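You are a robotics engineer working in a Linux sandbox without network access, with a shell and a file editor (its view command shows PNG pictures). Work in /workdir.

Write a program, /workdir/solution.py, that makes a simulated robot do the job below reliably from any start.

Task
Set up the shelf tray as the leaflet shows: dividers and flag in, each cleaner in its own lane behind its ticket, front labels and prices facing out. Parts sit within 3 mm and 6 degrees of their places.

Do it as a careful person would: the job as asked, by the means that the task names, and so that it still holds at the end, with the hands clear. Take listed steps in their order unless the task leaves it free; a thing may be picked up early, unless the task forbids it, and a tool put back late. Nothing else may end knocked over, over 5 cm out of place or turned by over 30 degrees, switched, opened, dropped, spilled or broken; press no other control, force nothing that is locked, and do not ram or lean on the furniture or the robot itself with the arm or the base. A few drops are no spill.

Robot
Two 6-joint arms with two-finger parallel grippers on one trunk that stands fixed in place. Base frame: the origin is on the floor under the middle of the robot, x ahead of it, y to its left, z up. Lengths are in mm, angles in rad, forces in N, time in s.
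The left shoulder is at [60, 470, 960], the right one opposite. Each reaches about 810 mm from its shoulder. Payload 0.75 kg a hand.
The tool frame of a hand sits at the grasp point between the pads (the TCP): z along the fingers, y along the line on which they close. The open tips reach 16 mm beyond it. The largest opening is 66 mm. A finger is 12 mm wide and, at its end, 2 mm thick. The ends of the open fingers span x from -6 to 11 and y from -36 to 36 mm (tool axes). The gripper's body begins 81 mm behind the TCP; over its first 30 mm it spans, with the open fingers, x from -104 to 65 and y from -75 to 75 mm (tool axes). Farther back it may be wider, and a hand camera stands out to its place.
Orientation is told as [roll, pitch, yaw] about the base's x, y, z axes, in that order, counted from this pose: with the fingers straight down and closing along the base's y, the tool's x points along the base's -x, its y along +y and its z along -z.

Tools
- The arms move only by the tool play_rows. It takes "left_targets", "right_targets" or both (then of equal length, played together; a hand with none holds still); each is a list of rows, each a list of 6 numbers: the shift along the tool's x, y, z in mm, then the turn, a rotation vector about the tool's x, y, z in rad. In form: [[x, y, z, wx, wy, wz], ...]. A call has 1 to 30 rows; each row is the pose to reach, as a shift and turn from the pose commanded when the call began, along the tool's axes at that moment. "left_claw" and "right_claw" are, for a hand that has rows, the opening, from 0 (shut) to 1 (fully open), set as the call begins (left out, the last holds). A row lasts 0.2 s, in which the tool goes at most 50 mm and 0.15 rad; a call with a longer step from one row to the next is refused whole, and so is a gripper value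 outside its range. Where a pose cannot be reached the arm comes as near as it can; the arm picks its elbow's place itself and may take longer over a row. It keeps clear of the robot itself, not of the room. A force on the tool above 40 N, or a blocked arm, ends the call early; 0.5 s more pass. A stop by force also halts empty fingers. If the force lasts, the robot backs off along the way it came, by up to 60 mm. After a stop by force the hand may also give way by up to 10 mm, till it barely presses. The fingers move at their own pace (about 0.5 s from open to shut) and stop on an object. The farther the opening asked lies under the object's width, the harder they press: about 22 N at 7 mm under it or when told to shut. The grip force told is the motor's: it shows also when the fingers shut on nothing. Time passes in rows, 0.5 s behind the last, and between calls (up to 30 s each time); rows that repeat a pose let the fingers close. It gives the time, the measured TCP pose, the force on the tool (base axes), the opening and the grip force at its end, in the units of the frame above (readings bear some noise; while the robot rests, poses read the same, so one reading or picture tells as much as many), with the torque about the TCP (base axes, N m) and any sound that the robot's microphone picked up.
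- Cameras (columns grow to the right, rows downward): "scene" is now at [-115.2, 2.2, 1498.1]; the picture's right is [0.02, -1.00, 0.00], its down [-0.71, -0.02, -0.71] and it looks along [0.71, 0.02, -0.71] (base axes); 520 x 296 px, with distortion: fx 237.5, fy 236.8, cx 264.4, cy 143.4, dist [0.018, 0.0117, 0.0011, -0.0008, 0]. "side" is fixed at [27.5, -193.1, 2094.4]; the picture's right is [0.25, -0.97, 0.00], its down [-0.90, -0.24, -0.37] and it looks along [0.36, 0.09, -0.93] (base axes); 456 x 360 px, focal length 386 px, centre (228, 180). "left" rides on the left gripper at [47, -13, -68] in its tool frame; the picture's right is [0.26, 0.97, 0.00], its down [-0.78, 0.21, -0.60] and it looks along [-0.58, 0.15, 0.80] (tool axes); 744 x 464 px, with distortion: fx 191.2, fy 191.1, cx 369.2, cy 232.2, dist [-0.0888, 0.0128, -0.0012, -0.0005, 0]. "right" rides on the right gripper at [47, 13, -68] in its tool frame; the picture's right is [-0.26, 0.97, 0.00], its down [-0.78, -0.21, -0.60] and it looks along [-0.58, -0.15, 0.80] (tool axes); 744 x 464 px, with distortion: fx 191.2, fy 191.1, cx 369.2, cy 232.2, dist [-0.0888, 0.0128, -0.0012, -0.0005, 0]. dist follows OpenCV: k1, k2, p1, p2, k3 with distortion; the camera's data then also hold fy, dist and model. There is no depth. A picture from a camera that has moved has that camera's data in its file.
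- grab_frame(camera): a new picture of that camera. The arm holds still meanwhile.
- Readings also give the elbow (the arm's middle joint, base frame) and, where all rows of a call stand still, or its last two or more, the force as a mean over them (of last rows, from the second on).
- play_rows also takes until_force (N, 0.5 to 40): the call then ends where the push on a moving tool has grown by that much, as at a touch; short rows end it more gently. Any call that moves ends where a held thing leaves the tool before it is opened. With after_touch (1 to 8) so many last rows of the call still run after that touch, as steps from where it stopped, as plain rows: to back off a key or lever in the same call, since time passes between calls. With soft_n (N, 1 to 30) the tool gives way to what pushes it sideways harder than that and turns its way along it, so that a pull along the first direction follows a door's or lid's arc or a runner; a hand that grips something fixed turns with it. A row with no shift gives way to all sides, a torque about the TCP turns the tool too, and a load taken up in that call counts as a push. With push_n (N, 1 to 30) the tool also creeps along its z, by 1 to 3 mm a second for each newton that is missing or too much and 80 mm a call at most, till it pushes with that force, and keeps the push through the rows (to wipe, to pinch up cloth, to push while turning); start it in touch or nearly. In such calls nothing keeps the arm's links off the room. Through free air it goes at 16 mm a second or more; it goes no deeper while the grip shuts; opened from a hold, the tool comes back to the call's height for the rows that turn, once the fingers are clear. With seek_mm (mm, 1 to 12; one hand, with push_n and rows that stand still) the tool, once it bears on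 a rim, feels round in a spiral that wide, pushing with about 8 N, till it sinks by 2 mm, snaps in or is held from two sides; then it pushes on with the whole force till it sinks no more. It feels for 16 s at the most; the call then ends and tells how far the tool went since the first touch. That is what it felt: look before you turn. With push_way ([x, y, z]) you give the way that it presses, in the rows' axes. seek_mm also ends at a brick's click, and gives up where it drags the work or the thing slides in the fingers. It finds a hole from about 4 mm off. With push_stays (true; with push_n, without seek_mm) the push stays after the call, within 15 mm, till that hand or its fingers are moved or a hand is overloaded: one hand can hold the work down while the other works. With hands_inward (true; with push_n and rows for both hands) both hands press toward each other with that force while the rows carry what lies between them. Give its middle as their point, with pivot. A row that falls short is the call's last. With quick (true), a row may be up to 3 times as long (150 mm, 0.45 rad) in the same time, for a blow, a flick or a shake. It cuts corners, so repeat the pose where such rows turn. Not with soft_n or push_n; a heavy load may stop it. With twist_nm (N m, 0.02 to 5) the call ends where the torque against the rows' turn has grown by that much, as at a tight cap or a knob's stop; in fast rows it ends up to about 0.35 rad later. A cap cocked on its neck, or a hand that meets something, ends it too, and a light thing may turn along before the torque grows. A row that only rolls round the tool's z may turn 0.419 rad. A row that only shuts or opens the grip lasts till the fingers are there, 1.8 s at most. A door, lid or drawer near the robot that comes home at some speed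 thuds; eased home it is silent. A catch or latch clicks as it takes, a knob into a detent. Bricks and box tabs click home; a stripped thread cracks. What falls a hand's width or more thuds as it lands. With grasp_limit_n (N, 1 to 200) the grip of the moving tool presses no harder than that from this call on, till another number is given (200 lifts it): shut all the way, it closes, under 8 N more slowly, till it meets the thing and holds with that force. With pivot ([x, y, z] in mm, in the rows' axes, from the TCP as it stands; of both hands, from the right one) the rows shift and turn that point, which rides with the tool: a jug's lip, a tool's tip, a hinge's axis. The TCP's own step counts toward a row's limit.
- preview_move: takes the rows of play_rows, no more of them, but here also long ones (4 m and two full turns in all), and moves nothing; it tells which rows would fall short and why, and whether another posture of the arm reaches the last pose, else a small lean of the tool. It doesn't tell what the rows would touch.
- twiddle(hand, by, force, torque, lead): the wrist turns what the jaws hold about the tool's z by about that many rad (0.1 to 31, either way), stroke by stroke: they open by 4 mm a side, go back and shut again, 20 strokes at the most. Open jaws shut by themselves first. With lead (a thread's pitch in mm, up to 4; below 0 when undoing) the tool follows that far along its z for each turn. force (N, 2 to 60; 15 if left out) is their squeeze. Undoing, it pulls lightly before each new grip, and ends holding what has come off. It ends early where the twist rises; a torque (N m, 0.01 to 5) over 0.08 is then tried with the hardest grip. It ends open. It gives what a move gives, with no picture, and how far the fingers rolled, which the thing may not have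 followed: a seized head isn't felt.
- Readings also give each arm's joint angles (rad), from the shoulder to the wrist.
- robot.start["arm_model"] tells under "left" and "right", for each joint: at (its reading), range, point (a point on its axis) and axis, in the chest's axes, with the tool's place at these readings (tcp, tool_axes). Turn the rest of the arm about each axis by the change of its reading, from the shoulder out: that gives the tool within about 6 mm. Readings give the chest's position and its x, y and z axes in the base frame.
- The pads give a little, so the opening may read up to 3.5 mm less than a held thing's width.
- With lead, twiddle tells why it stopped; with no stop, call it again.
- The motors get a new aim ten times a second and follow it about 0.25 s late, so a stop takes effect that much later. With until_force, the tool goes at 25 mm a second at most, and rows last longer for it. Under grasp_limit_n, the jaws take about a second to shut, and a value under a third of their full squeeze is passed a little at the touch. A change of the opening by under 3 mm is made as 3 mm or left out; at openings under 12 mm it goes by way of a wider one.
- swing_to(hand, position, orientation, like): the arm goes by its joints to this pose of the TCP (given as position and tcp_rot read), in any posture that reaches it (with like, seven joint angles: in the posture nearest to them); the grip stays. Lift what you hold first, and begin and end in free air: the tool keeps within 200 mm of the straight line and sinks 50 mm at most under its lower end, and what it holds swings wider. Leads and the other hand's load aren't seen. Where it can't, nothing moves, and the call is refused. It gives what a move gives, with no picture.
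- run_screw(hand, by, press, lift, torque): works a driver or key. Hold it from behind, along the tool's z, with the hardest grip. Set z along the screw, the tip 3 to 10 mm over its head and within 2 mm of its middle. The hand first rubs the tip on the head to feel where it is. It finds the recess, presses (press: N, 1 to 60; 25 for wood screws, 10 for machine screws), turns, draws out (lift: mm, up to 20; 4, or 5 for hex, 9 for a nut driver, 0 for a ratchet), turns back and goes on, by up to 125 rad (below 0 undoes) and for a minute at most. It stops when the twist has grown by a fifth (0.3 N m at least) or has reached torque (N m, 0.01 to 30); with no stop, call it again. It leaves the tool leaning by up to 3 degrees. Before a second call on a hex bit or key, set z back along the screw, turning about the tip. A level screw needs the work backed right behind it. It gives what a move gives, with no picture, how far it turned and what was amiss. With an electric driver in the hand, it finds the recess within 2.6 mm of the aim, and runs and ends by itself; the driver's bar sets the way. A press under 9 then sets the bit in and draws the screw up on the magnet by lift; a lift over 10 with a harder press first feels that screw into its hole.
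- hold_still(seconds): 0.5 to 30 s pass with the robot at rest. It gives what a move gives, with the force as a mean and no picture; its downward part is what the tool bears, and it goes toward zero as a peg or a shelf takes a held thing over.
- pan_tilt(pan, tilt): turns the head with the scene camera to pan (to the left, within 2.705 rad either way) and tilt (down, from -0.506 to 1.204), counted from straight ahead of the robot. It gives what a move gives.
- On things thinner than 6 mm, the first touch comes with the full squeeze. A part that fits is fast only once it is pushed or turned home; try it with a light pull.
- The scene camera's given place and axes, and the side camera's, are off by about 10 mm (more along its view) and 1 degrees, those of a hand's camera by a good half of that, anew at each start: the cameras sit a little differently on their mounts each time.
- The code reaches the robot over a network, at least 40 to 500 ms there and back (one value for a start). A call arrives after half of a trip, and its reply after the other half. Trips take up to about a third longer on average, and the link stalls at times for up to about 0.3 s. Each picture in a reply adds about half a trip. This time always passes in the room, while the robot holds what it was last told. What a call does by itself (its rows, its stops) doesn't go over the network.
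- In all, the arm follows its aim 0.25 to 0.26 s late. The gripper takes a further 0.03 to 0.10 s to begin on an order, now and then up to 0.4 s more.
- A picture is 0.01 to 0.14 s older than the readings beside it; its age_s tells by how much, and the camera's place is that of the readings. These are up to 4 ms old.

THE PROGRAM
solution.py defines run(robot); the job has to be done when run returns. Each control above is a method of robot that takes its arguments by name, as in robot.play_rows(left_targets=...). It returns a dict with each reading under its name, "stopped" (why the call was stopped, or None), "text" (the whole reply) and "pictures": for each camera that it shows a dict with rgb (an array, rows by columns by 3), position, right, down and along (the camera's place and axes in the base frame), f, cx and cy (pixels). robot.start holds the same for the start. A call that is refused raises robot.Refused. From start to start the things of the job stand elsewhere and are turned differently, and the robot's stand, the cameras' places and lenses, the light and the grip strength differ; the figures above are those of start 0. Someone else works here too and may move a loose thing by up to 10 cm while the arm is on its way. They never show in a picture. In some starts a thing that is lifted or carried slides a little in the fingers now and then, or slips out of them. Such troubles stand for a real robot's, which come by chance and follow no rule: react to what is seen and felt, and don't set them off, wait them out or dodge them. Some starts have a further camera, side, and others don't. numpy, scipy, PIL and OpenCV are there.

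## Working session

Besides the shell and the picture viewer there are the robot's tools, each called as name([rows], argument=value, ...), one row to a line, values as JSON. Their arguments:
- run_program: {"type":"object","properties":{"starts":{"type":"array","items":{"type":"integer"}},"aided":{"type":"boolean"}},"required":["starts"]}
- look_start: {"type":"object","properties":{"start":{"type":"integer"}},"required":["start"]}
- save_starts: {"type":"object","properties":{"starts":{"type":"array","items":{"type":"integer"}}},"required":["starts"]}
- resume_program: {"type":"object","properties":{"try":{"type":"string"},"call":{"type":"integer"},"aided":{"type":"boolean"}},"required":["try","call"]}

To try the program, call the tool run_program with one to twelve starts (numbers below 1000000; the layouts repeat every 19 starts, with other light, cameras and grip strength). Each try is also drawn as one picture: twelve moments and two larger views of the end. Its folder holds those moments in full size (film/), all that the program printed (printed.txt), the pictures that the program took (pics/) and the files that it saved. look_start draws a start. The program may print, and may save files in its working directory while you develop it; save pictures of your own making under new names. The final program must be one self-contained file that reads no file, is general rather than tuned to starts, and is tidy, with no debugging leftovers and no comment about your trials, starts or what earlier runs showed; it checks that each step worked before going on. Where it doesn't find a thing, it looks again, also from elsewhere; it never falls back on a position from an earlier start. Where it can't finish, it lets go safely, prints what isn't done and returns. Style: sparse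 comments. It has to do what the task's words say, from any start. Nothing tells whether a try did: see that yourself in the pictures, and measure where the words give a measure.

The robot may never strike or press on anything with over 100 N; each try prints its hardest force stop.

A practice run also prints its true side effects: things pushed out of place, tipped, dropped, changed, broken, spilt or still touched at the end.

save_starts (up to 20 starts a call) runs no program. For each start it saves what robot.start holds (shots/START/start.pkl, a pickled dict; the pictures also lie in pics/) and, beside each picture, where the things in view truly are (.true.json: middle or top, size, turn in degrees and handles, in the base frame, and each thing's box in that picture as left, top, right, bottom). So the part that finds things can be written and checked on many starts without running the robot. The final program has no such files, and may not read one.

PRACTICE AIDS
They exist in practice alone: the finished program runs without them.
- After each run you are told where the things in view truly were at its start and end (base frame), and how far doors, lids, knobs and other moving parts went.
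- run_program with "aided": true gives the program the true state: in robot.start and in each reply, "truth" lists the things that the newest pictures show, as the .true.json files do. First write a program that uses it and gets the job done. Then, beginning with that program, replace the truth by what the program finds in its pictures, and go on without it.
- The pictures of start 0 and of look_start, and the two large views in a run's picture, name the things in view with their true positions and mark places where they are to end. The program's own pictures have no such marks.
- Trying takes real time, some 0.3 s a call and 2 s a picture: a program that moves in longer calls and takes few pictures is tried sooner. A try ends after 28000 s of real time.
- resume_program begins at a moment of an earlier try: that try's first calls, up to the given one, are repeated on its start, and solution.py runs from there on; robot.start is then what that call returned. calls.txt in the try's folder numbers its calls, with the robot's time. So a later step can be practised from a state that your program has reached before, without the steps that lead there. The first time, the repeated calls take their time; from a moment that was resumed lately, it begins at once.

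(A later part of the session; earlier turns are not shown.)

```bash
cd /workdir; python3 dev/score.py 014 | cut -c1-220; grep -h -E "DROP|FELL|SKIP|SLIPPED" runs/014*/trace.txt | grep -c DROP; for d in runs/014*; do echo $(basename $d); grep -E "DROP|FELL|SKIP" $d/trace.txt | sed -E 's/ +/ /g; s/\[ /[/g; s/ p[0-9]+ [0-9]+s\]/]/; s/\. / /g; s/\.\]/]/g; s/\.0//g; s/ ticket//' | awk '/DROP/{printf "%s",$0; next} {print}' | cut -c1-170; done
```

```text
014_start29 [834 p272 1582s] END cpu 214 {'hops': 27, 'find': 7, 'fitF': 9, 'jump': 10, 'odd': 1, 'over': 1}
    
014_start30 [919 p306 1862s] END cpu 206 {'hops': 29, 'find': 7, 'fitF': 3, 'jump': 5, 'over': 1}
    
014_start35 [870 p284 1572s] END cpu 213 {'hops': 28, 'find': 8, 'fitF': 5, 'jump': 5, 'odd': 1, 'over': 1}
    divi(-14,210,-17;155)!!
014_start37 [957 p309 2248s] END cpu 276 {'hops': 29, 'find': 6, 'nogo': 6, 'fitF': 4, 'short': 1, 'jump': 12, 'odd': 7, 'over': 1}
    toilF(-0,3,0;0)!!
014_start42 [942 p314 1754s] END cpu 251 {'hops': 30, 'pickF': 1, 'find': 8, 'fitF': 3, 'jump': 10, 'over': 3}
    teal(132,244,-27;-15)!!
014_start44 [876 p289 1639s] END cpu 212 {'hops': 29, 'pickF': 1, 'inspF': 1, 'find': 9, 'noview': 1, 'fitF': 6, 'jump': 7, 'over': 1}
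    
014_start47 [890 p296 1948s] END cpu 220 {'hops': 29, 'pickF': 1, 'find': 7, 'fitF': 5, 'jump': 6, 'over': 1}
    
014_start48 [885 p300 1875s] END cpu 230 {'hops': 27, 'lowerF': 1, 'find': 5, 'fitF': 4, 'jump': 7, 'over': 1}
    bathF(-3,-2,0;-1)!!
014_start50 [813 p275 1531s] END cpu 224 {'hops': 26, 'pickF': 1, 'find': 5, 'fitF': 1, 'jump': 10, 'over': 1}
    
014_start52 [757 p248 1510s] END cpu 216 {'hops': 24, 'find': 7, 'fitF': 5, 'jump': 9, 'odd': 1, 'over': 1}
    divi(7,219,-18;-10)!! divi(-1,156,-17;159)!! purp(-756,289,-911;94)!!
014_start55 [877 p291 1716s] END cpu 228 {'hops': 29, 'find': 8, 'fitF': 5, 'jump': 7, 'over': 1}
    
014_start58 [958 p320 1814s] END cpu 256 {'hops': 31, 'pickF': 1, 'find': 8, 'fitF': 4, 'jump': 10, 'over': 1}
    
61
014_start29
[34] DROP divider [-50.8 -197 59.2] [0.4 0.1 -0.1][44] FELL divider bel [342.5 267.8 924.7] 8 true ([339, 270, 926], 8, -87)
[88] DROP divider [-51.5 -157.9 58.2] [0.1 0.2 -0.4][98] FELL divider bel [342.7 308.1 925.4] 8 true ([339, 310, 925], 8, -88)
[243] DROP purple [-105.8 -60.2 46.8] [0.2 0.4 -0.1][253] FELL purple bel [283.5 399.7 915.6] 13 true ([281, 401, 915], 14, -87)
[297] DROP yellow [-105.8 9.5 47.1] [-0 0.2 0 ][307] FELL yellow bel [282.3 473.7 907.9] 1 true ([277, 475, 909], 0, -87)
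[351] DROP teal [-60.9 -61.5 46.1] [-0.2 0.1 0 ][361] FELL teal bel [328.4 405.5 909.2] 1 true ([325, 406, 909], 0, -87)
014_start30
[34] DROP divider [-49.7 -197.1 59 ] [0.1 0.3 0.1][44] FELL divider bel [390.4 220.4 916.3] 0 true ([384, 220, 917], 0, -90)
[133] DROP divider [-49.8 -158 58.9] [-0.1 0.2 -0 ][143] FELL divider bel [389.9 260.3 916.2] 0 true ([384, 260, 917], 0, -90)
[185] DROP divider [-50 -117.5 58.7] [-0.2 -0 0 ][195] FELL divider bel [390.1 300.2 916.1] 0 true ([385, 300, 917], 0, -90)
[241] DROP green [-60 11.3 46.5] [0.2 0.2 -0 ][252] FELL green bel [379.7 428.9 908.4] 1 true ([375, 428, 909], 0, -90)
[330] DROP purple [-106.1 -61 47.2] [-0.1 0.3 0.5][340] FELL purple bel [333.2 357.7 909.3] 2 true ([330, 358, 909], 1, -90)
[387] DROP yellow [-105 10.5 47.4] [0.1 0.2 0.1][398] FELL yellow bel [332.8 429.1 908.7] 0 true ([329, 428, 909], 1, -90)
014_start35
[34] DROP divider [-50.5 -198.4 59.3] [0 0.2 -0.3][45] FELL divider bel [401.7 278.4 916.6] 0 true ([396, 283, 917], 0, -85)
[160] DROP divider [-51.1 -120 60.7] [-0.3 0 -0.4][170] FELL divider bel [398.7 324.9 905.7] 89 true ([394, 329, 904], 90, 16)
[170] SKIP no grasp reaches both the divider and its place
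[249] DROP purple [-103.2 -59.1 48.8] [0.4 -0.1 0.3][259] FELL purple bel [333.7 410.5 910.3] 2 true ([328, 414, 909], 1, -85)
[306] DROP yellow [-106.1 11 46.7] [0.2 0.2 0.1][316] FELL yellow bel [329.5 480.7 916.7] 16 true ([322, 484, 916], 17, -85)
[362] DROP teal [-62.3 -61.1 47 ] [0 0.1 0.2][372] FELL teal bel [378.8 413.8 909.9] 0 true ([373, 418, 909], 0, -85)
014_start37
[139] DROP green [-61.3 9.1 46.6] [0.1 0.3 0.5][150] FELL green bel [475.1 525 908.1] 3 true ([474, 527, 909], 0, -90)
[228] DROP purple [-105.5 -60.7 47 ] [0.1 0.2 0.1][238] FELL purple bel [428.7 454.5 909.9] 2 true ([429, 457, 909], 0, -90)
[281] DROP yellow [-105.2 9.3 46.2] [-0.4 0.2 -0.1][291] FELL yellow bel [427.8 526.6 910.6] 1 true ([429, 528, 909], 0, -90)
[335] DROP teal [-60.9 -61.5 46.4] [-0.3 0.2 0.2][345] FELL teal bel [471.7 455 909.4] 1 true ([473, 457, 909], 0, -90)
014_start42
[62] DROP divider [-51 -197.9 59 ] [0.4 0.5 -0.5][72] FELL divider bel [480.4 272.4 924.5] 8 true ([473, 273, 926], 8, -94)
[197] DROP divider [-52.1 -116.7 58.2] [-0.1 0.6 -0 ][207] FELL divider bel [489.7 352.4 916.8] 1 true ([484, 353, 917], 0, -94)
[253] DROP green [-61.1 9.8 46.8] [-0.1 0.6 0.1][263] FELL green bel [490.4 479.8 908.2] 1 true ([484, 481, 909], 0, -94)
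[370] DROP purple [-106.3 -61.1 47.6] [-0.3 0.5 0.1][380] FELL purple bel [438.8 412.8 908.7] 2 true ([434, 413, 909], 0, -94)
[423] DROP yellow [-106.6 10.7 47.5] [0.2 0.5 0.2][433] FELL yellow bel [443.4 485 908.7] 0 true ([437, 485, 909], 0, -94)
[478] DROP teal [-60.8 -59.9 46.7] [0.1 0.2 0.7][488] FELL teal bel [517.4 407.5 885.9] 87 true ([512, 409, 886], 90, -98)
[488] SKIP no grasp reaches both the teal and its place
014_start44
[34] DROP divider [-50.5 -198.2 58.7] [-0.2 0.3 0.4][44] FELL divider bel [376.7 324.1 916 ] 0 true ([374, 324, 917], 0, -88)
[88] DROP divider [-49.9 -158 58.9] [-0.2 0 0 ][98] FELL divider bel [375.5 364.2 916.1] 0 true ([372, 364, 917], 0, -88)
[143] DROP divider [-50.4 -116.8 57.7] [0.2 0.5 0.1][153] FELL divider bel [372.5 404.1 916.3] 0 true ([371, 403, 917], 0, -88)
[199] DROP green [-60.7 10 46.8] [0 0.5 0.3][210] FELL green bel [358.9 532.4 908.4] 1 true ([358, 532, 909], 1, -88)
[288] DROP purple [-105.1 -61 47.1] [-0.1 0.1 0.3][298] FELL purple bel [315.6 459.5 908.9] 1 true ([314, 458, 909], 0, -88)
[373] DROP teal [-60.6 -61.6 47.3] [-0.2 0.3 0 ][383] FELL teal bel [360.1 460.7 908.9] 0 true ([359, 460, 909], 0, -88)
014_start47
[68] DROP divider [-50.7 -157.9 59.4] [-0.1 0.2 0.1][78] FELL divider bel [369.4 365.3 915.9] 0 true ([374, 364, 917], 0, -89)
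[124] DROP divider [-50.2 -118 59.6] [0 0.4 -0.3][134] FELL divider bel [368.3 405.2 916.5] 1 true ([373, 405, 917], 0, -89)
[180] DROP green [-60.9 9.9 48.1] [0.1 -0 0.2][191] FELL green bel [355.3 534.2 908.5] 1 true ([361, 533, 909], 0, -89)
[268] DROP purple [-105.7 -60.2 47.5] [0.3 0.2 0.1][278] FELL purple bel [312.5 456.9 914 ] 12 true ([317, 457, 915], 14, -89)
[354] DROP teal [-62.1 -60.3 46.7] [-0.3 0.6 0.2][365] FELL teal bel [354.8 463.8 909.1] 1 true ([361, 462, 909], 0, -89)
014_start48
[34] DROP divider [-50.9 -197 59 ] [0.1 0.3 -0 ][44] FELL divider bel [343.9 267.2 917.2] 0 true ([342, 270, 917], 0, -88)
[120] DROP divider [-50 -157.5 58 ] [0.3 -0 0.1][130] FELL divider bel [343.3 308.1 916.8] 0 true ([340, 310, 917], 0, -88)
[312] DROP purple [-105.2 -60.5 47.1] [0.3 0.3 -0 ][323] FELL purple bel [284.7 402.6 909.3] 1 true ([281, 405, 909], 1, -88)
[369] DROP yellow [-104.9 9.9 47 ] [0.2 0 -0.4][379] FELL yellow bel [282.9 471 913.8] 8 true ([278, 472, 915], 12, -88)
014_start50
[35] DROP divider [-50.4 -198.2 60.7] [0.3 0 0.1][45] FELL divider bel [383.5 273.3 916.3] 0 true ([384, 271, 917], 0, -87)
[223] DROP purple [-105.4 -60.4 47.5] [0.3 0.2 0 ][233] FELL purple bel [318.7 406 909.2] 2 true ([323, 406, 909], 1, -87)
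014_start52
[35] DROP divider [-50.8 -197.1 58.3] [0 0.2 -0.2][45] FELL divider bel [418 217.5 916.5] 0 true ([420, 219, 917], 0, -96)
[124] DROP divider [-51.6 -158.6 59 ] [0.2 0.4 -0.3][134] FELL divider bel [421.6 226 903.5] 91 true ([422, 229, 904], 90, 24)
[134] SKIP no grasp reaches both the divider and its place
[145] DROP divider [-50.4 -119.1 59.8] [-0.4 0 0 ][155] FELL divider bel [424.4 289.9 901.1] 56 true ([424, 292, 903], 56, -96)
[155] SKIP no grasp reaches both the divider and its place
[234] DROP purple [-106.8 -60.1 47.1] [0.1 -0.1 -0.6][253] FELL purple bel [377.3 358.2 908.9] 0 true ([-414, 180, 2], 90, 8)
[253] SKIP the purple is not to be seen
[264] DROP yellow [-104.7 9.6 47.2] [-0.1 0.2 0.1][274] FELL yellow bel [386.1 424.4 914.9] 14 true ([384, 429, 916], 16, -96)
[320] DROP teal [-60.6 -58.1 47.1] [0.1 -0.4 0.7][330] FELL teal bel [422.8 352.5 908.6] 1 true ([422, 357, 909], 1, -96)
014_start55
[34] DROP divider [-50.6 -199.4 59 ] [-0.1 0.3 0 ][44] FELL divider bel [392.7 264.9 916.8] 0 true ([378, 275, 917], 0, -91)
[119] DROP divider [-49.9 -158.5 59.3] [-0.2 -0.1 0.2][129] FELL divider bel [394.2 306.6 916 ] 1 true ([379, 315, 917], 0, -91)
[171] DROP divider [-50.5 -118.3 58.5] [-0 0.5 0.1][181] FELL divider bel [397 346.7 916.8] 2 true ([380, 355, 917], 0, -91)
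[227] DROP green [-60.5 10 46.8] [-0 0.2 0.2][237] FELL green bel [393.4 474.2 908.2] 1 true ([372, 483, 909], 0, -91)
[311] DROP purple [-105.7 -61.9 47.7] [-0.2 -0 0 ][322] FELL purple bel [342.6 406.6 917.1] 15 true ([325, 414, 916], 17, -91)
[367] DROP yellow [-105 10.1 47.8] [0.2 0.3 -0.1][377] FELL yellow bel [344.9 478.9 909.1] 0 true ([326, 484, 909], 1, -91)
[420] DROP teal [-59.8 -61.6 47.7] [-0.3 0 -0.1][430] FELL teal bel [388 403.9 909.2] 0 true ([370, 413, 909], 0, -91)
014_start58
[34] DROP divider [-51.5 -197.7 58.4] [0.1 0.5 -0 ][44] FELL divider bel [485.4 271.2 916.2] 0 true ([487, 271, 917], 0, -89)
[120] DROP divider [-52 -158 57.4] [-0 0.5 0.5][130] FELL divider bel [489.1 312.3 925.4] 8 true ([490, 311, 926], 8, -89)
[205] DROP divider [-51.6 -117.3 57.5] [-0.2 0.5 0.5][215] FELL divider bel [482 352.4 916.6] 0 true ([484, 351, 917], 0, -89)
[357] DROP purple [-106.5 -60.7 47 ] [0.1 0.4 -0 ][367] FELL purple bel [424.5 408 909.1] 2 true ([426, 407, 909], 0, -88)
[412] DROP yellow [-105.9 10.5 46.3] [-0 0.2 0.2][422] FELL yellow bel [421.8 477.7 908.9] 1 true ([424, 477, 909], 0, -88)
```

```bash
cd /workdir && ls && cat build.sh && wc -l src/*.py && cat tmp/exp1.py && cat tmp/rel.py
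```

```text
build.sh
dev
pics
runs
shots
solution.py
src
start0
tmp
#!/bin/bash
# build.sh [final | extra.py ...]
cd /workdir; cat src/[a-z]_*.py > solution.py
if [ "$1" != final ]; then cat dev/trace.py "$@" >> solution.py; fi
python3 -c "compile(open('/workdir/solution.py').read(),'s','exec')" && wc -l solution.py
  142 src/a_geom.py
  111 src/b_solid.py
  123 src/c_models.py
   97 src/d_filter.py
  229 src/e_vision.py
   96 src/f_search.py
  266 src/g_arm.py
  259 src/h_world.py
  120 src/i_plan.py
  430 src/j_job.py
 1873 total

# ---- experiment: deliberate drops of plates; two ways to set a bottle down
_rng = np.random.default_rng(int(_time.time() * 1e6) % 2**31)
_insp = Job.inspect
def _insp2(s, arm, part, anchor):
    if anchor is s.holder and part.kind in ('divider', 'ticket') and not hasattr(part, 'dropped'):
        part.dropped = True
        if _rng.random() < .75:
            say(' DROP', part.name, (inv(anchor.pose()) @ part.pose())[:3, 3], _off(anchor.pose(), part.pose())[3:])
            arm.grip(8); arm.grip(0)
    return _insp(s, arm, part, anchor)
Job.inspect = _insp2
_find = Job.find
def _find2(s, part, doubted=False):
    try: _find(s, part, doubted)
    finally:
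        if doubted:
            key = part.name.split()[0]; m = put(part.pose(), part.shape.middle)
            t = min([t for t in _S.truth if key in t['name']], key=lambda t: norm(t['centre'] - m), default=None)
            say(' FELL', part.name, 'bel', m, round(np.degrees(lean(part.pose()))), 'true', t and (t['centre'], t['tilt'], t['yaw']))
Job.find = _find2
_bring = Job.bring
def _bring2(s, part, goal):
    try: _bring(s, part, goal)
    except Stuck as e:
        say(' SKIP', e)
        for arm in s.arms:
            if arm.held: s.let_go(arm)
Job.bring = _bring2
_standA = Job.stand
def _standB(s, arm, part, place):
    if not place.final or _rng.random() < .5:
        say(' VARIANT A'); return _standA(s, arm, part, place)
    say(' VARIANT B'); rise = s.rise(part, place.anchor)
    s.steer(arm, place, rise - 3, 2.5); s.hang(arm, place, rise / 2, speed=12); s.steer(arm, place, 7, 2)
    for k in range(6):
        if k % 2 == 0 and not s.inspect(arm, part, place.anchor): return False
        s.hang(arm, place, -1.2, speed=5, touching=True); miss = place.miss(part)
        if norm(miss[:, :2].mean(0)) < 1.3 + .1 * k: return True
        s.hang(arm, place, 5, speed=5, touching=True)
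    return False
Job.stand = _standB
def _work(s):
    s.survey()
    for part, (x, y) in s.steps():
        goal = Place(s.tray, upright(x, y, FLOOR_Z), final=True); s.bring(part, goal); s.done[part] = goal
    s.review()
Job.work = _work
# believed vs true offsets of bottles at release
exec(open('/workdir/dev/replay.py').read())
import re
sys.path.insert(0,'/workdir/dev'); from score import G
def tray_fit(T):
    t=[x for x in T if 'tray' in x['name']][0]; a=np.radians(t['yaw']+90); c=np.array(t['centre'][:2],float)
    for it in range(2):
        R=np.array([[np.cos(a),np.sin(a)],[-np.sin(a),np.cos(a)]]); A=[[1,0,0],[0,1,0],[0,0,60]]; b=[*(R@(np.array(t['centre'][:2])-c)),60*(np.radians(t['yaw']+90)-a)]
        for x in T:
            k=[k for k in ('divider','teal','yellow','purple','green','flag') if k in x['name']]
            if not k: continue
            p=R@(np.array(x['centre'][:2])-c); g=min(G[k[0]],key=lambda g:np.linalg.norm(p-g[:2])); e=p-g[:2]
            if np.linalg.norm(e)<3: A+=[[.7,0,-.7*g[1]],[0,.7,.7*g[0]]]; b+=list(.7*e)
        s=np.linalg.lstsq(np.array(A,float),np.array(b),rcond=None)[0]; c=c+R.T@s[:2]; a+=s[2]
    return c,a
if __name__=='__main__':
 for d in sorted(glob.glob(f'/workdir/runs/{sys.argv[1]}*')):
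    name=os.path.basename(d); L=open(d+'/trace.txt').read().split('\n'); log=read_log(name)['log']
    if not log: continue
    for k,l in enumerate(L):
        m=re.match(r'\[(\d+) p(\d+).*RELEASED (\w+)[a-z ]*\[(.*?)\]',l)
        if not m or m[3] not in ('toilet','bathroom','floor','bleach'): continue
        n=int(m[1]); T=[x[2]['truth'] for x in log[:n] if x[2].get('truth')][-1]
        if not any('tray' in x['name'] for x in T): continue
        c,a=tray_fit(T); R=np.array([[np.cos(a),np.sin(a)],[-np.sin(a),np.cos(a)]]); bel=np.array(m[4].split(),float)
        es=[R@(np.array(x['centre'][:2])-c)-g[:2] for x in T if m[3] in x['name'] for g in G[m[3]]]
        plan=[x for x in L[:k] if 'PLAN' in x or 'CHOOSE' in x][-1]
        if 'stand' in plan or 'False' in plan: continue
        gx=np.array(re.search(r'> \[(.*?)\]',[x for x in L[:k] if 'PLAN' in x][-1])[1].split(),float)
        cand=[x for x in T if m[3] in x['name']]
        if not cand: continue
        x=min(cand,key=lambda x:norm(x['centre'][:2]-gx[:2]+(0,16*(m[3]=='toilet')))); p=R@(np.array(x['centre'][:2])-c); g=min(G[m[3]],key=lambda g:norm(p-g[:2])); e=p-g[:2]
        if norm(e)>12: continue
        ins=[x for x in L[:k] if 'inspect' in x][-1]; pre=np.array(re.search(r'vs place \[(.*?)\]',ins)[1].split(),float)
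        print(name[-2:],n,m[3][:4],'B' if g[0]>0 else 'F','held',pre[[0,1,3,4]],'bel',bel[:2],'true',e.round(1),'t-b',(e-bel[:2]).round(1),re.search(r'(left|right)',[x for x in L[:k] if 'PLAN' in x][-1])[1][0],re.search(r'> \[.*?\] (\S+ \S+)',[x for x in L[:k] if 'PLAN' in x][-1])[1])
```

```bash
cd /workdir && cat src/j_*.py
```

```text
# ---------------------------------------------------------------- the job

class Job(Planner):
    def go(self, arm, T, opening=None, bow=1):
        """Takes the tool to T round all that is known; the other arm makes way if need be."""
        points = [finger_skin(opening or arm.gap)] + ([put(arm.held.state, arm.held.skin)] if arm.held else [])
        for attempt in range(3):
            way = route(arm, T, arm.bow if arm.held else bow, self.room(), np.vstack(points))
            if way:
                if arm.follow(*way, **({arm.side + '_claw': opening / OPEN} if opening else {})):
                    return True
            elif attempt or arm.twin.held or T is HOME[arm.side] or not self.park(arm.twin):
                break
        return False

    def park(self, arm):
        return self.go(arm, HOME[arm.side], OPEN)

    def see(self, arms, *bodies):
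        """Takes a picture with each arm. Returns, for each body, the pictures that bear it out."""
        shots = [self.shoot(arm) for arm in arms]
        return [self.match(shots, body) for body in bodies]

    def view(self, arm, targets, hidden, distance, tilt, used, liking=np.zeros_like, others=()):
        """Takes a hand camera to a good place to look from, other than those used already."""
        for _ in range(3):
            T = self.viewpoint(arm, targets, hidden, [*others, arm.twin.balls(arm.twin.q)], distance, tilt, used, liking)
            if T is None:
                break
            used.append(T)
            if strides(np.array([arm.pose(), T]))[0] < 30 or self.go(arm, T, OPEN):
                return True
        return False

    # ---- finding things

    def overview(self, *anchors):
        """Finds the tray, the holder or the carton with the head camera, turning the head if one is missing."""
        missing, sides = list(anchors), {self.tray: (50, -330, 450), self.holder: (450, 50, -330), self.carton: (-330, 50, 450)}
        for pan, tilt in ((0, .8), (.3, .75), (-.3, .75), (0, 1.), (0, .6)):
            self.robot.pan_tilt(pan=pan, tilt=tilt)
            shots = [self.shoot()]
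            for body in self.anchors:
                if body in self.known and body not in missing:
                    self.match(shots, body)
            missing = [body for body in missing if not any(
                self.hunt(shots, body, None, self.spots(shots, body, np.array([430, y, TABLE_Z]), (210, 300))) for y in sides[body])]
            if not missing:
                return self.keep_out()
        raise Stuck('the ' + missing[0].name + ' is not to be seen')

    def tour(self, arm, other, stops):
        """Pictures of the tray and another anchor from some (point, half sizes, distance, tilt, azimuth).

        The clearest sights are taken in first, while the arm's errors are still unknown. None if there is no clear one.
        """
        shots, used = [], []
        for middle, size, distance, tilt, azimuth in stops:
            targets = middle + np.array(list(itertools.product(*[(-s, s) for s in size])))
            if self.view(arm, targets, None, distance, tilt, used, lambda a: -((np.degrees(a) - azimuth) / 30) ** 2):
                shots.append(self.shoot(arm))
        arm.calibrated = arm.calibrated or self.calibrate(arm, shots)
        clarity = {(shot, body): (self.sight(shot, body) or 0) / body.need for shot in shots for body in (self.tray, other)}
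        if not arm.calibrated or max(clarity.values(), default=0) < 1.3:
            return None
        seen = {body for shot, body in sorted(clarity, key=clarity.get, reverse=True) if self.match([shot], body)}
        return shots if len(seen) == 2 else None

    def survey(self):
        self.barred = [barrier(frame((0, 0, TABLE_Z)), (250, 800), (-800, 800), 200)]
        for arm in self.arms:
            arm.rest()
            if not self.park(arm):
                raise Stuck('an arm cannot leave its starting place')
        self.overview(*self.anchors)
        for swerve in (0, 25, -25):
            tray, holder = put(self.tray.pose(), (0, 0, 45)), put(self.holder.pose(), (-70, -80, 85))
            shots = self.tour(self.left, self.holder, [(holder, (30, 60, 5), 250, 30, swerve - 15), (tray, (50, 90, 5), 260, 35, swerve - 40),
                                                       (holder, (30, 60, 5), 200, 55, swerve)])
            if shots and self.name_tickets(shots):
                break
            self.regain(self.tray, self.holder)
        else:
            raise Stuck('the dividers and tickets are not clearly to be seen')
        self.park(self.left)
        for swerve in (0, 20, -20):
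            tray, carton = put(self.tray.pose(), (0, 0, 45)), put(self.carton.pose(), (0, 0, 110))
            shots = self.tour(self.right, self.carton, [(tray, (50, 90, 5), 260, 35, swerve + 40)] + [
                (carton, (40, 110, 5), 270, tilt, azimuth + swerve) for tilt, azimuth in ((15, 45), (12, 0), (15, -45), (45, 5))])
            if shots and self.find_bottles(shots[1:]):
                return self.keep_out()
            self.regain(self.carton)
        raise Stuck('not all cleaners are to be seen')

    def find_bottles(self, shots):
        """Finds the bottles in the carton; a second round seeks anew those that do not hold up beside the rest."""
        for _ in range(2):
            for part in self.bottles[::2] + self.bottles[1::2]:
                if part not in self.known:
                    self.hunt(shots, part, self.carton, self.spots(shots, part, put(self.carton.pose(), (0, 0, 4)), (110, 200)))
            self.known[:] = [body for body in self.known if body not in self.bottles
                             or sum((self.sight(shot, body) or 0) >= body.need for shot in shots) > 1]
        return all(part in self.known for part in self.bottles)

    def keep_out(self):
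        """Bars the space of the leaflet and the shelf, behind the anchors, and that of bottles not yet found."""
        self.barred = [barrier(self.holder.pose(), (44, 300), (-300, 220), 320), barrier(self.carton.pose(), (94, 300), (-330, -30), 300),
                       barrier(self.tray.pose(), (100, 215), (-400, 400), 40), barrier(self.tray.pose(), (215, 500), (-900, 900), 500)]
        if not all(part in self.known for part in self.bottles):
            self.barred.append(barrier(self.carton.pose(), (-90, 90), (-175, 175), 195))

    def name_tickets(self, shots):
        """Tells the tickets by their colours and puts them in the order of the lanes."""
        rim = [(-2, y, z) for y in (-28.7, 28.7) for z in range(22, 48, 4)]
        rim += [(x, y, z) for y in range(-24, 25, 6) for x, z in ((-2, 48), (-2, 18.5), (0, 50))]
        costs = []
        for part in self.tickets:
            P, tones = put(part.pose(), rim), []
            for shot in shots:
                uv = shot.pixel(P)
                seen = shot.inside(uv) & (shot.cast(P)[1] == shot.bodies.index(part))
                tones += list(tone(shot.read(uv[None])[0])[seen])
            if len(tones) < 15:
                return False
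            costs.append(np.mean(np.minimum(unlike(np.array(tones)[:, None], tone(np.float32(list(TICKETS.values())))), 4), 0))
        order = min(itertools.permutations(range(4)), key=lambda order: sum(costs[k][n] for n, k in enumerate(order)))
        self.tickets = [self.tickets[k] for k in order]
        for part, (name, colour) in zip(self.tickets, TICKETS.items()):
            part.name, part.shape = name + ' ticket', Shape(ticket_pieces(colour))
        return True

    def regain(self, *anchors):
        """Takes the free arms out of the head camera's view and finds some anchors anew."""
        for arm in self.arms:
            if not arm.held:
                self.park(arm)
        self.overview(*anchors)

    def find(self, part, doubted=False):
        """Looks for a part from several sides, and for what it stands in, until its pose is confirmed."""
        anchor, used, shots = part.parent, [], []
        arm = min(self.arms, key=lambda arm: norm(part.pose()[:2, 3] - SHOULDER[arm.side][:2]))
        for attempt in range(7):
            targets = put(part.pose(), part.skin[::len(part.skin) // 20])
            if not self.view(arm, targets, part, 215 + 20 * attempt, (40, 20, 55)[attempt % 3], used):
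                arm = arm.twin
                continue
            shots = [self.shoot(arm)] + shots[:3]
            based, found = self.match(shots[:1], anchor), not doubted and self.match(shots[:1], part)
            if not (based or doubted or found and self.faint(anchor)):
                self.regain(anchor)
                shots, found = [], False
            elif not found and part.kind == 'bottle' and len(shots) > 1:
                found = self.hunt(shots, part, anchor, self.spots(shots, part, part.pose()[:3, 3], (125, 125)))
            elif not found and part.kind != 'flag' and len(shots) > 2:
                found = self.hunt(shots, part, anchor, self.tumbles(part))
            if found and (part.kind != 'bottle' or self.sure(part) or attempt > 0):
                return
        raise Stuck('the ' + part.name + ' is not to be seen')

    def recover(self, arm, part):
        """Backs off from a part that has left the fingers, and finds where it has come to rest."""
        foot = part.pose()[:3, 3] * (1, 1, 0) + TABLE_Z * UP
        anchor = min(self.anchors, key=lambda body: distance(foot, [body], 900))
        T, arm.held = inv(anchor.pose()) @ part.pose(), None
        part.reset(anchor, upright(*T[:2, 3], self.floor[anchor], heading(T)), spread((3, 3, .3), (.3, .3, 5)))
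        arm.grip(part.opening)
        arm.glide(shifted(arm.pose(), part.pose()[:3, :3] @ part.away(inv(part.pose()) @ arm.pose())), 10, True)
        self.find(part, part in self.dividers + self.tickets)

    # ---- handling

    def post(self, arm, part, place, grasp, bow, used):
        """Takes the free hand to where it can watch a part being set down: for a bottle, across the other hand's view."""
        def liking(azimuth):
            edge_on = np.sin(azimuth - heading(poses[0])) ** 4 * (part.name != 'bleach')
            return -(part.kind == 'bottle') * (edge_on + (own[0] * np.cos(azimuth) + own[1] * np.sin(azimuth)) ** 2)

        rise = self.rise(part, place.anchor)
        poses = [place.pose(0), place.pose(rise)] + ([] if arm.held else [part.pose(), shifted(part.pose(), rise * UP)])
        own = unit((poses[0] @ grasp @ arm.camera.state - poses[0])[:3, 3] * (1, 1, .3))
        others = [arm.balls(q) for q in arm.angles(np.array(poses) @ grasp, bow) if np.isfinite(q).all()]
        others += [(put(T, part.balls[:, :3]), part.balls[:, 3]) for T in poses]
        low = part.skin[part.skin[:, 2] < 110]
        targets = put(place.pose(12 if part.kind == 'bottle' else part.depth + 4), low[::len(low) // 24])
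        self.view(arm.twin, targets, part, 215 if part.kind == 'bottle' else 185, 45, used, liking, others)

    def pick(self, arm, part, grasp, bow):
        """Takes hold of a part and lifts it clear. False if it is not where it was believed or is not caught."""
        def tool(share):
            return part.pose() @ shifted(grasp, share * part.away(grasp))

        def miss():
            return (inv(tool(0)) @ arm.pose() @ np.r_[PINCH, 1])[:3] - PINCH

        def unchanged(share):
            return strides(np.array([arm.pose(), tool(share)]))[0] < 45

        anchor = part.parent
        if not self.go(arm, tool(1), part.opening, bow):
            return False
        part.loosen(spread((.7, .7, 0), (0, 0, 1)) if part.kind == 'bottle' else SEATED)
        based, found = self.see([arm], anchor, part)
        if not (found and (based or self.faint(anchor)) and unchanged(1)):
            return False
        clear = tool(1)
        for share in (.75, .3, .08):
            arm.glide(tool(share), 12)
        self.see([arm], anchor, part)
        for _ in range(4 if unchanged(0) else 0):
            arm.glide(tool(0))
            if (np.abs(miss()) < (1.5, .7, 1.5)).all():
                break
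        if unchanged(0) and norm(miss()) < 5:
            arm.grip(0)
        if abs(arm.gap - part.width) > (1.6 if part.width < 4 else 5):
            arm.grip(part.opening)
            arm.glide(clear, 12)
            return False
        pads, twist = frame(put(grasp, PINCH), np.c_[np.cross(grasp[:3, 1], UP), grasp[:3, 1], UP]), part.kind == 'bottle'
        part.pass_to(arm)
        part.loosen(spread((.7, 5, .7), (4, 1, 1.2 if twist else 4)), pads)
        part.pin(inv(grasp), spread((1e3, .35, 1e3), (.7, 1e3, 1e3 if twist else .7)), pads)
        arm.held = part
        arm.fade(150)
        anchor.loosen(spread((1.5, 1.5, 0), (0, 0, .6)) * (1 if anchor is self.holder else .3))
        self.lift(arm, part, anchor)
        return True

    def lift(self, arm, part, anchor):
        """Raises a held part straight up until it is seen to be clear of what stood round it."""
        start, rise = arm.pose(), self.rise(part, anchor)
        arm.glide(shifted(start, 8 * UP), 9, True)
        for _ in range(3):
            arm.glide(shifted(start, rise * UP), 9, True)
            self.inspect(arm, part, anchor)
            short = self.rise(part, anchor) + self.floor[anchor] - put(inv(anchor.pose()) @ part.pose(), part.foot)[:, 2].min()
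            rise += short
            if short < 9:
                break

    def inspect(self, arm, part, anchor):
        """Measures a held part and an anchor with both hand cameras. True if both were seen."""
        part.loosen(spread((.4, .1, .4), (.15, .5, .15)), inv(part.state) @ frame(PINCH))
        return all(self.see([arm.twin, arm], anchor, part))

    def hang(self, arm, place, height, aside=(0, 0), speed=8, touching=False):
        return arm.glide(place.pose(height, aside) @ inv(arm.held.state), speed, touching)

    def steer(self, arm, place, height, within, aside=(0, 0)):
        for k in range(4):
            self.hang(arm, place, height - .4 * k, aside)
            if (np.abs(place.miss(arm.held)[:, :2] - aside) < within).all():
                break

    def insert(self, arm, part, place):
        """Puts a hovering plate or stem into its slot. A divider enters short of the back stop and slides up to it."""
        mouth, short = part.depth, np.array([-3.5 * (part.kind == 'divider') * np.cos(heading(place.T)), 0])
        for _ in range(3):
            self.steer(arm, place, mouth + 9, 2, short)
            if not self.inspect(arm, part, place.anchor):
                break
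            self.steer(arm, place, mouth + 4.5, (2, .8) if short.any() else .9, short)
            for height in (mouth - 3, mouth - 8):
                self.hang(arm, place, height, short, 4, True)
            if place.miss(part)[:, 2].min() > mouth - 3:
                continue
            for height in (mouth - 9, 8) if short.any() else ():
                self.hang(arm, place, height, -.15 * short, 4, True)
            for press in (2, 7):
                self.hang(arm, place, -press, speed=5, touching=True)
                seen, miss = self.inspect(arm, part, place.anchor), place.miss(part)
                if not seen or miss[:, 2].min() < 2:
                    break
            if seen and miss[:, 2].min() < 2.5 and miss[:, 2].max() < 7 and norm(miss[:, :2]).max() < 3:
                return True
            self.hang(arm, place, mouth + 7, speed=6, touching=True)
        return False

    def stand(self, arm, part, place):
        """Steers a hovering bottle down until it all but touches its place: pressed on, it would swing in the fingers."""
        rise, care = self.rise(part, place.anchor), 1 if place.final else 2.5
        self.steer(arm, place, rise - 3, 2.5)
        self.hang(arm, place, rise / 2, speed=12)
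        self.steer(arm, place, 7, 2)
        for k in range(12 if self.inspect(arm, part, place.anchor) else 0):
            self.hang(arm, place, 1.6, speed=5)
            miss = place.miss(part)
            if norm(miss[:, :2].mean(0)) < care * (.7 + .07 * k) and miss[:, 2].min() < 2.2:
                return True
        return False

    def release(self, arm, part, place):
        grasp = inv(part.state)
        arm.grip(part.opening)
        arm.held = None
        arm.fade(150)
        part.pass_to(place.anchor)
        place.anchor.loosen(spread((.4, .4, 0), (0, 0, .15)))
        part.loosen(spread((.7, .7, 20), (20, 20, 1.2)))
        part.pin(upright(*part.state[:2, 3], place.T[2, 3], heading(part.state)),
                 spread((1e3, 1e3, .2), (.15, .15, 1e3)) if part.kind == 'bottle' else spread((1e3, 1e3, 1.5), (1.2, 1.2, 1e3)))
        start = arm.pose()
        for share in (.3, 1):
            arm.glide(shifted(start, share * place.pose()[:3, :3] @ part.away(grasp)), 10, True)
        if not self.see([arm.twin, arm], place.anchor, part)[1]:
            self.find(part)
        if part.kind != 'bottle' and place.has(part, 2):
            part.pin(place.T, SEATED)

    def carry(self, arm, part, place, left, grasp):
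        """Takes a held part to a place and sets it down there, or else at the next best one, which it returns."""
        def shifted_in_hand():
            return strides(np.array([inv(part.state), grasp]))[0] > 35

        used = []
        for attempt in range(8):
            if attempt or shifted_in_hand():
                place, grasp = self.choose(arm, part, left), inv(part.state)
            rise = self.rise(part, place.anchor)
            if self.go(arm, place.pose(rise) @ inv(part.state)):
                self.post(arm, part, place, inv(part.state), arm.bow, used)
                if not self.inspect(arm, part, place.anchor):
                    if attempt % 2:
                        self.regain(place.anchor)
                elif shifted_in_hand():
                    continue
                elif (self.stand if part.kind == 'bottle' else self.insert)(arm, part, place):
                    self.release(arm, part, place)
                    return place
                else:
                    self.hang(arm, place, rise, speed=10, touching=True)
            left[place] += 1.2 * HOP
        raise Stuck('the ' + part.name + ' does not go into its place')

    def let_go(self, arm):
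        """Lowers what a hand still holds onto whatever lies below it, and opens the hand."""
        part = arm.held
        with contextlib.suppress(Slipped):
            arm.glide(self.lowered(part, part.pose()) @ inv(part.state), 5, True)
        arm.held = None
        part.pass_to(None)
        arm.grip(part.opening)
        arm.glide(shifted(arm.pose(), 50 * UP), 8, True)

    def bring(self, part, goal):
        """Takes a part to its goal, by way of stands if one grasp won't do."""
        within, origin = 1.7, Place(part.parent, part.state)
        if part.kind == 'bottle' and not self.sure(part):
            self.find(part)
        for _ in range(12):
            if self.left.reply['time_s'] > PATIENCE:
                break
            arm, k, place, left = self.plan(part, goal)
            grasp, origin = part.grasps[k], Place(part.parent, part.state) if part.kind == 'bottle' else origin
            self.post(arm, part, place, grasp, part.bows[k], [])
            try:
                if not self.pick(arm, part, grasp, part.bows[k]):
                    part.costs[k] += 2
                    self.find(part)
                    continue
                origin = self.carry(arm, part, place, {origin: 4 * HOP, **left}, grasp)
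                part.costs[k] += 1 if origin is place else 3
                within = min(within + .35 * (origin is goal), 2.7)
            except Slipped:
                self.recover(arm, part)
            if goal.has(part, within):
                return
        raise Stuck('the ' + part.name + ' does not stay in its place')

    def steps(self):
        """Each part with its place, in the leaflet's order; within a step, the far places first."""
        for part, y in zip(self.dividers[::-1], SLOTS[::-1]):
            yield part, (0, y)
        for part, y in zip(self.tickets[::-1], LANES[::-1]):
            yield part, (POCKET_X, y)
        yield self.flag, (SOCKET_X, 0)
        for row in (0, 1):
            for (name, kind), y in zip(CLEANERS.items(), LANES):
                waiting = [part for part in self.bottles if part.name == name and part not in self.done]
                yield min(waiting, key=lambda part: part.pose()[0, 3]), (kind['places'][row], y)

    def review(self):
        """Looks at the tray from both sides. Returns the parts that are not in their places."""
        shots = []
        for arm, side in ((self.left, 1), (self.right, -1)):
            used = []
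            for y, tilt in ((90, 50), (0, 35)):
                targets = put(self.tray.pose(), list(itertools.product((-85, 0), (side * y - 60, side * y + 60), (60, 120))))
                if self.view(arm, targets, None, 230, tilt, used):
                    shots.append(self.shoot(arm))
            self.park(arm)
        if not self.match(shots, self.tray):
            self.regain(self.tray)
            return self.review() if self.left.reply['time_s'] < PATIENCE else list(self.done)
        return [part for part, goal in self.done.items()
                if not self.match(shots, part) and part.kind != 'divider' or not goal.has(part, 2.6)]

    def work(self):
        self.survey()
        for part, (x, y) in self.steps():
            goal = Place(self.tray, upright(x, y, FLOOR_Z), final=True)
            self.bring(part, goal)
            self.done[part] = goal
        for last in (False, True):
            amiss = {part: self.done.pop(part) for part in self.review()}
            if not amiss or last:
                break
            for part, goal in amiss.items():
                self.find(part)
                if not goal.has(part, 2.4):
                    self.bring(part, goal)
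                self.done[part] = goal


def run(robot):
    job, why = Job(robot), 'not seen in place at the end'
    try:
        job.work()
    except Stuck as stuck:
        why = stuck
    for arm in job.arms:
        if arm.held:
            job.let_go(arm)
    for arm in job.arms:
        job.park(arm)
    undone = [part.name for part in job.dividers + job.tickets + [job.flag] + job.bottles if part not in job.done]
    print(f'Not done: {", ".join(undone)} ({why}).' if undone else 'The tray is set up.')
```

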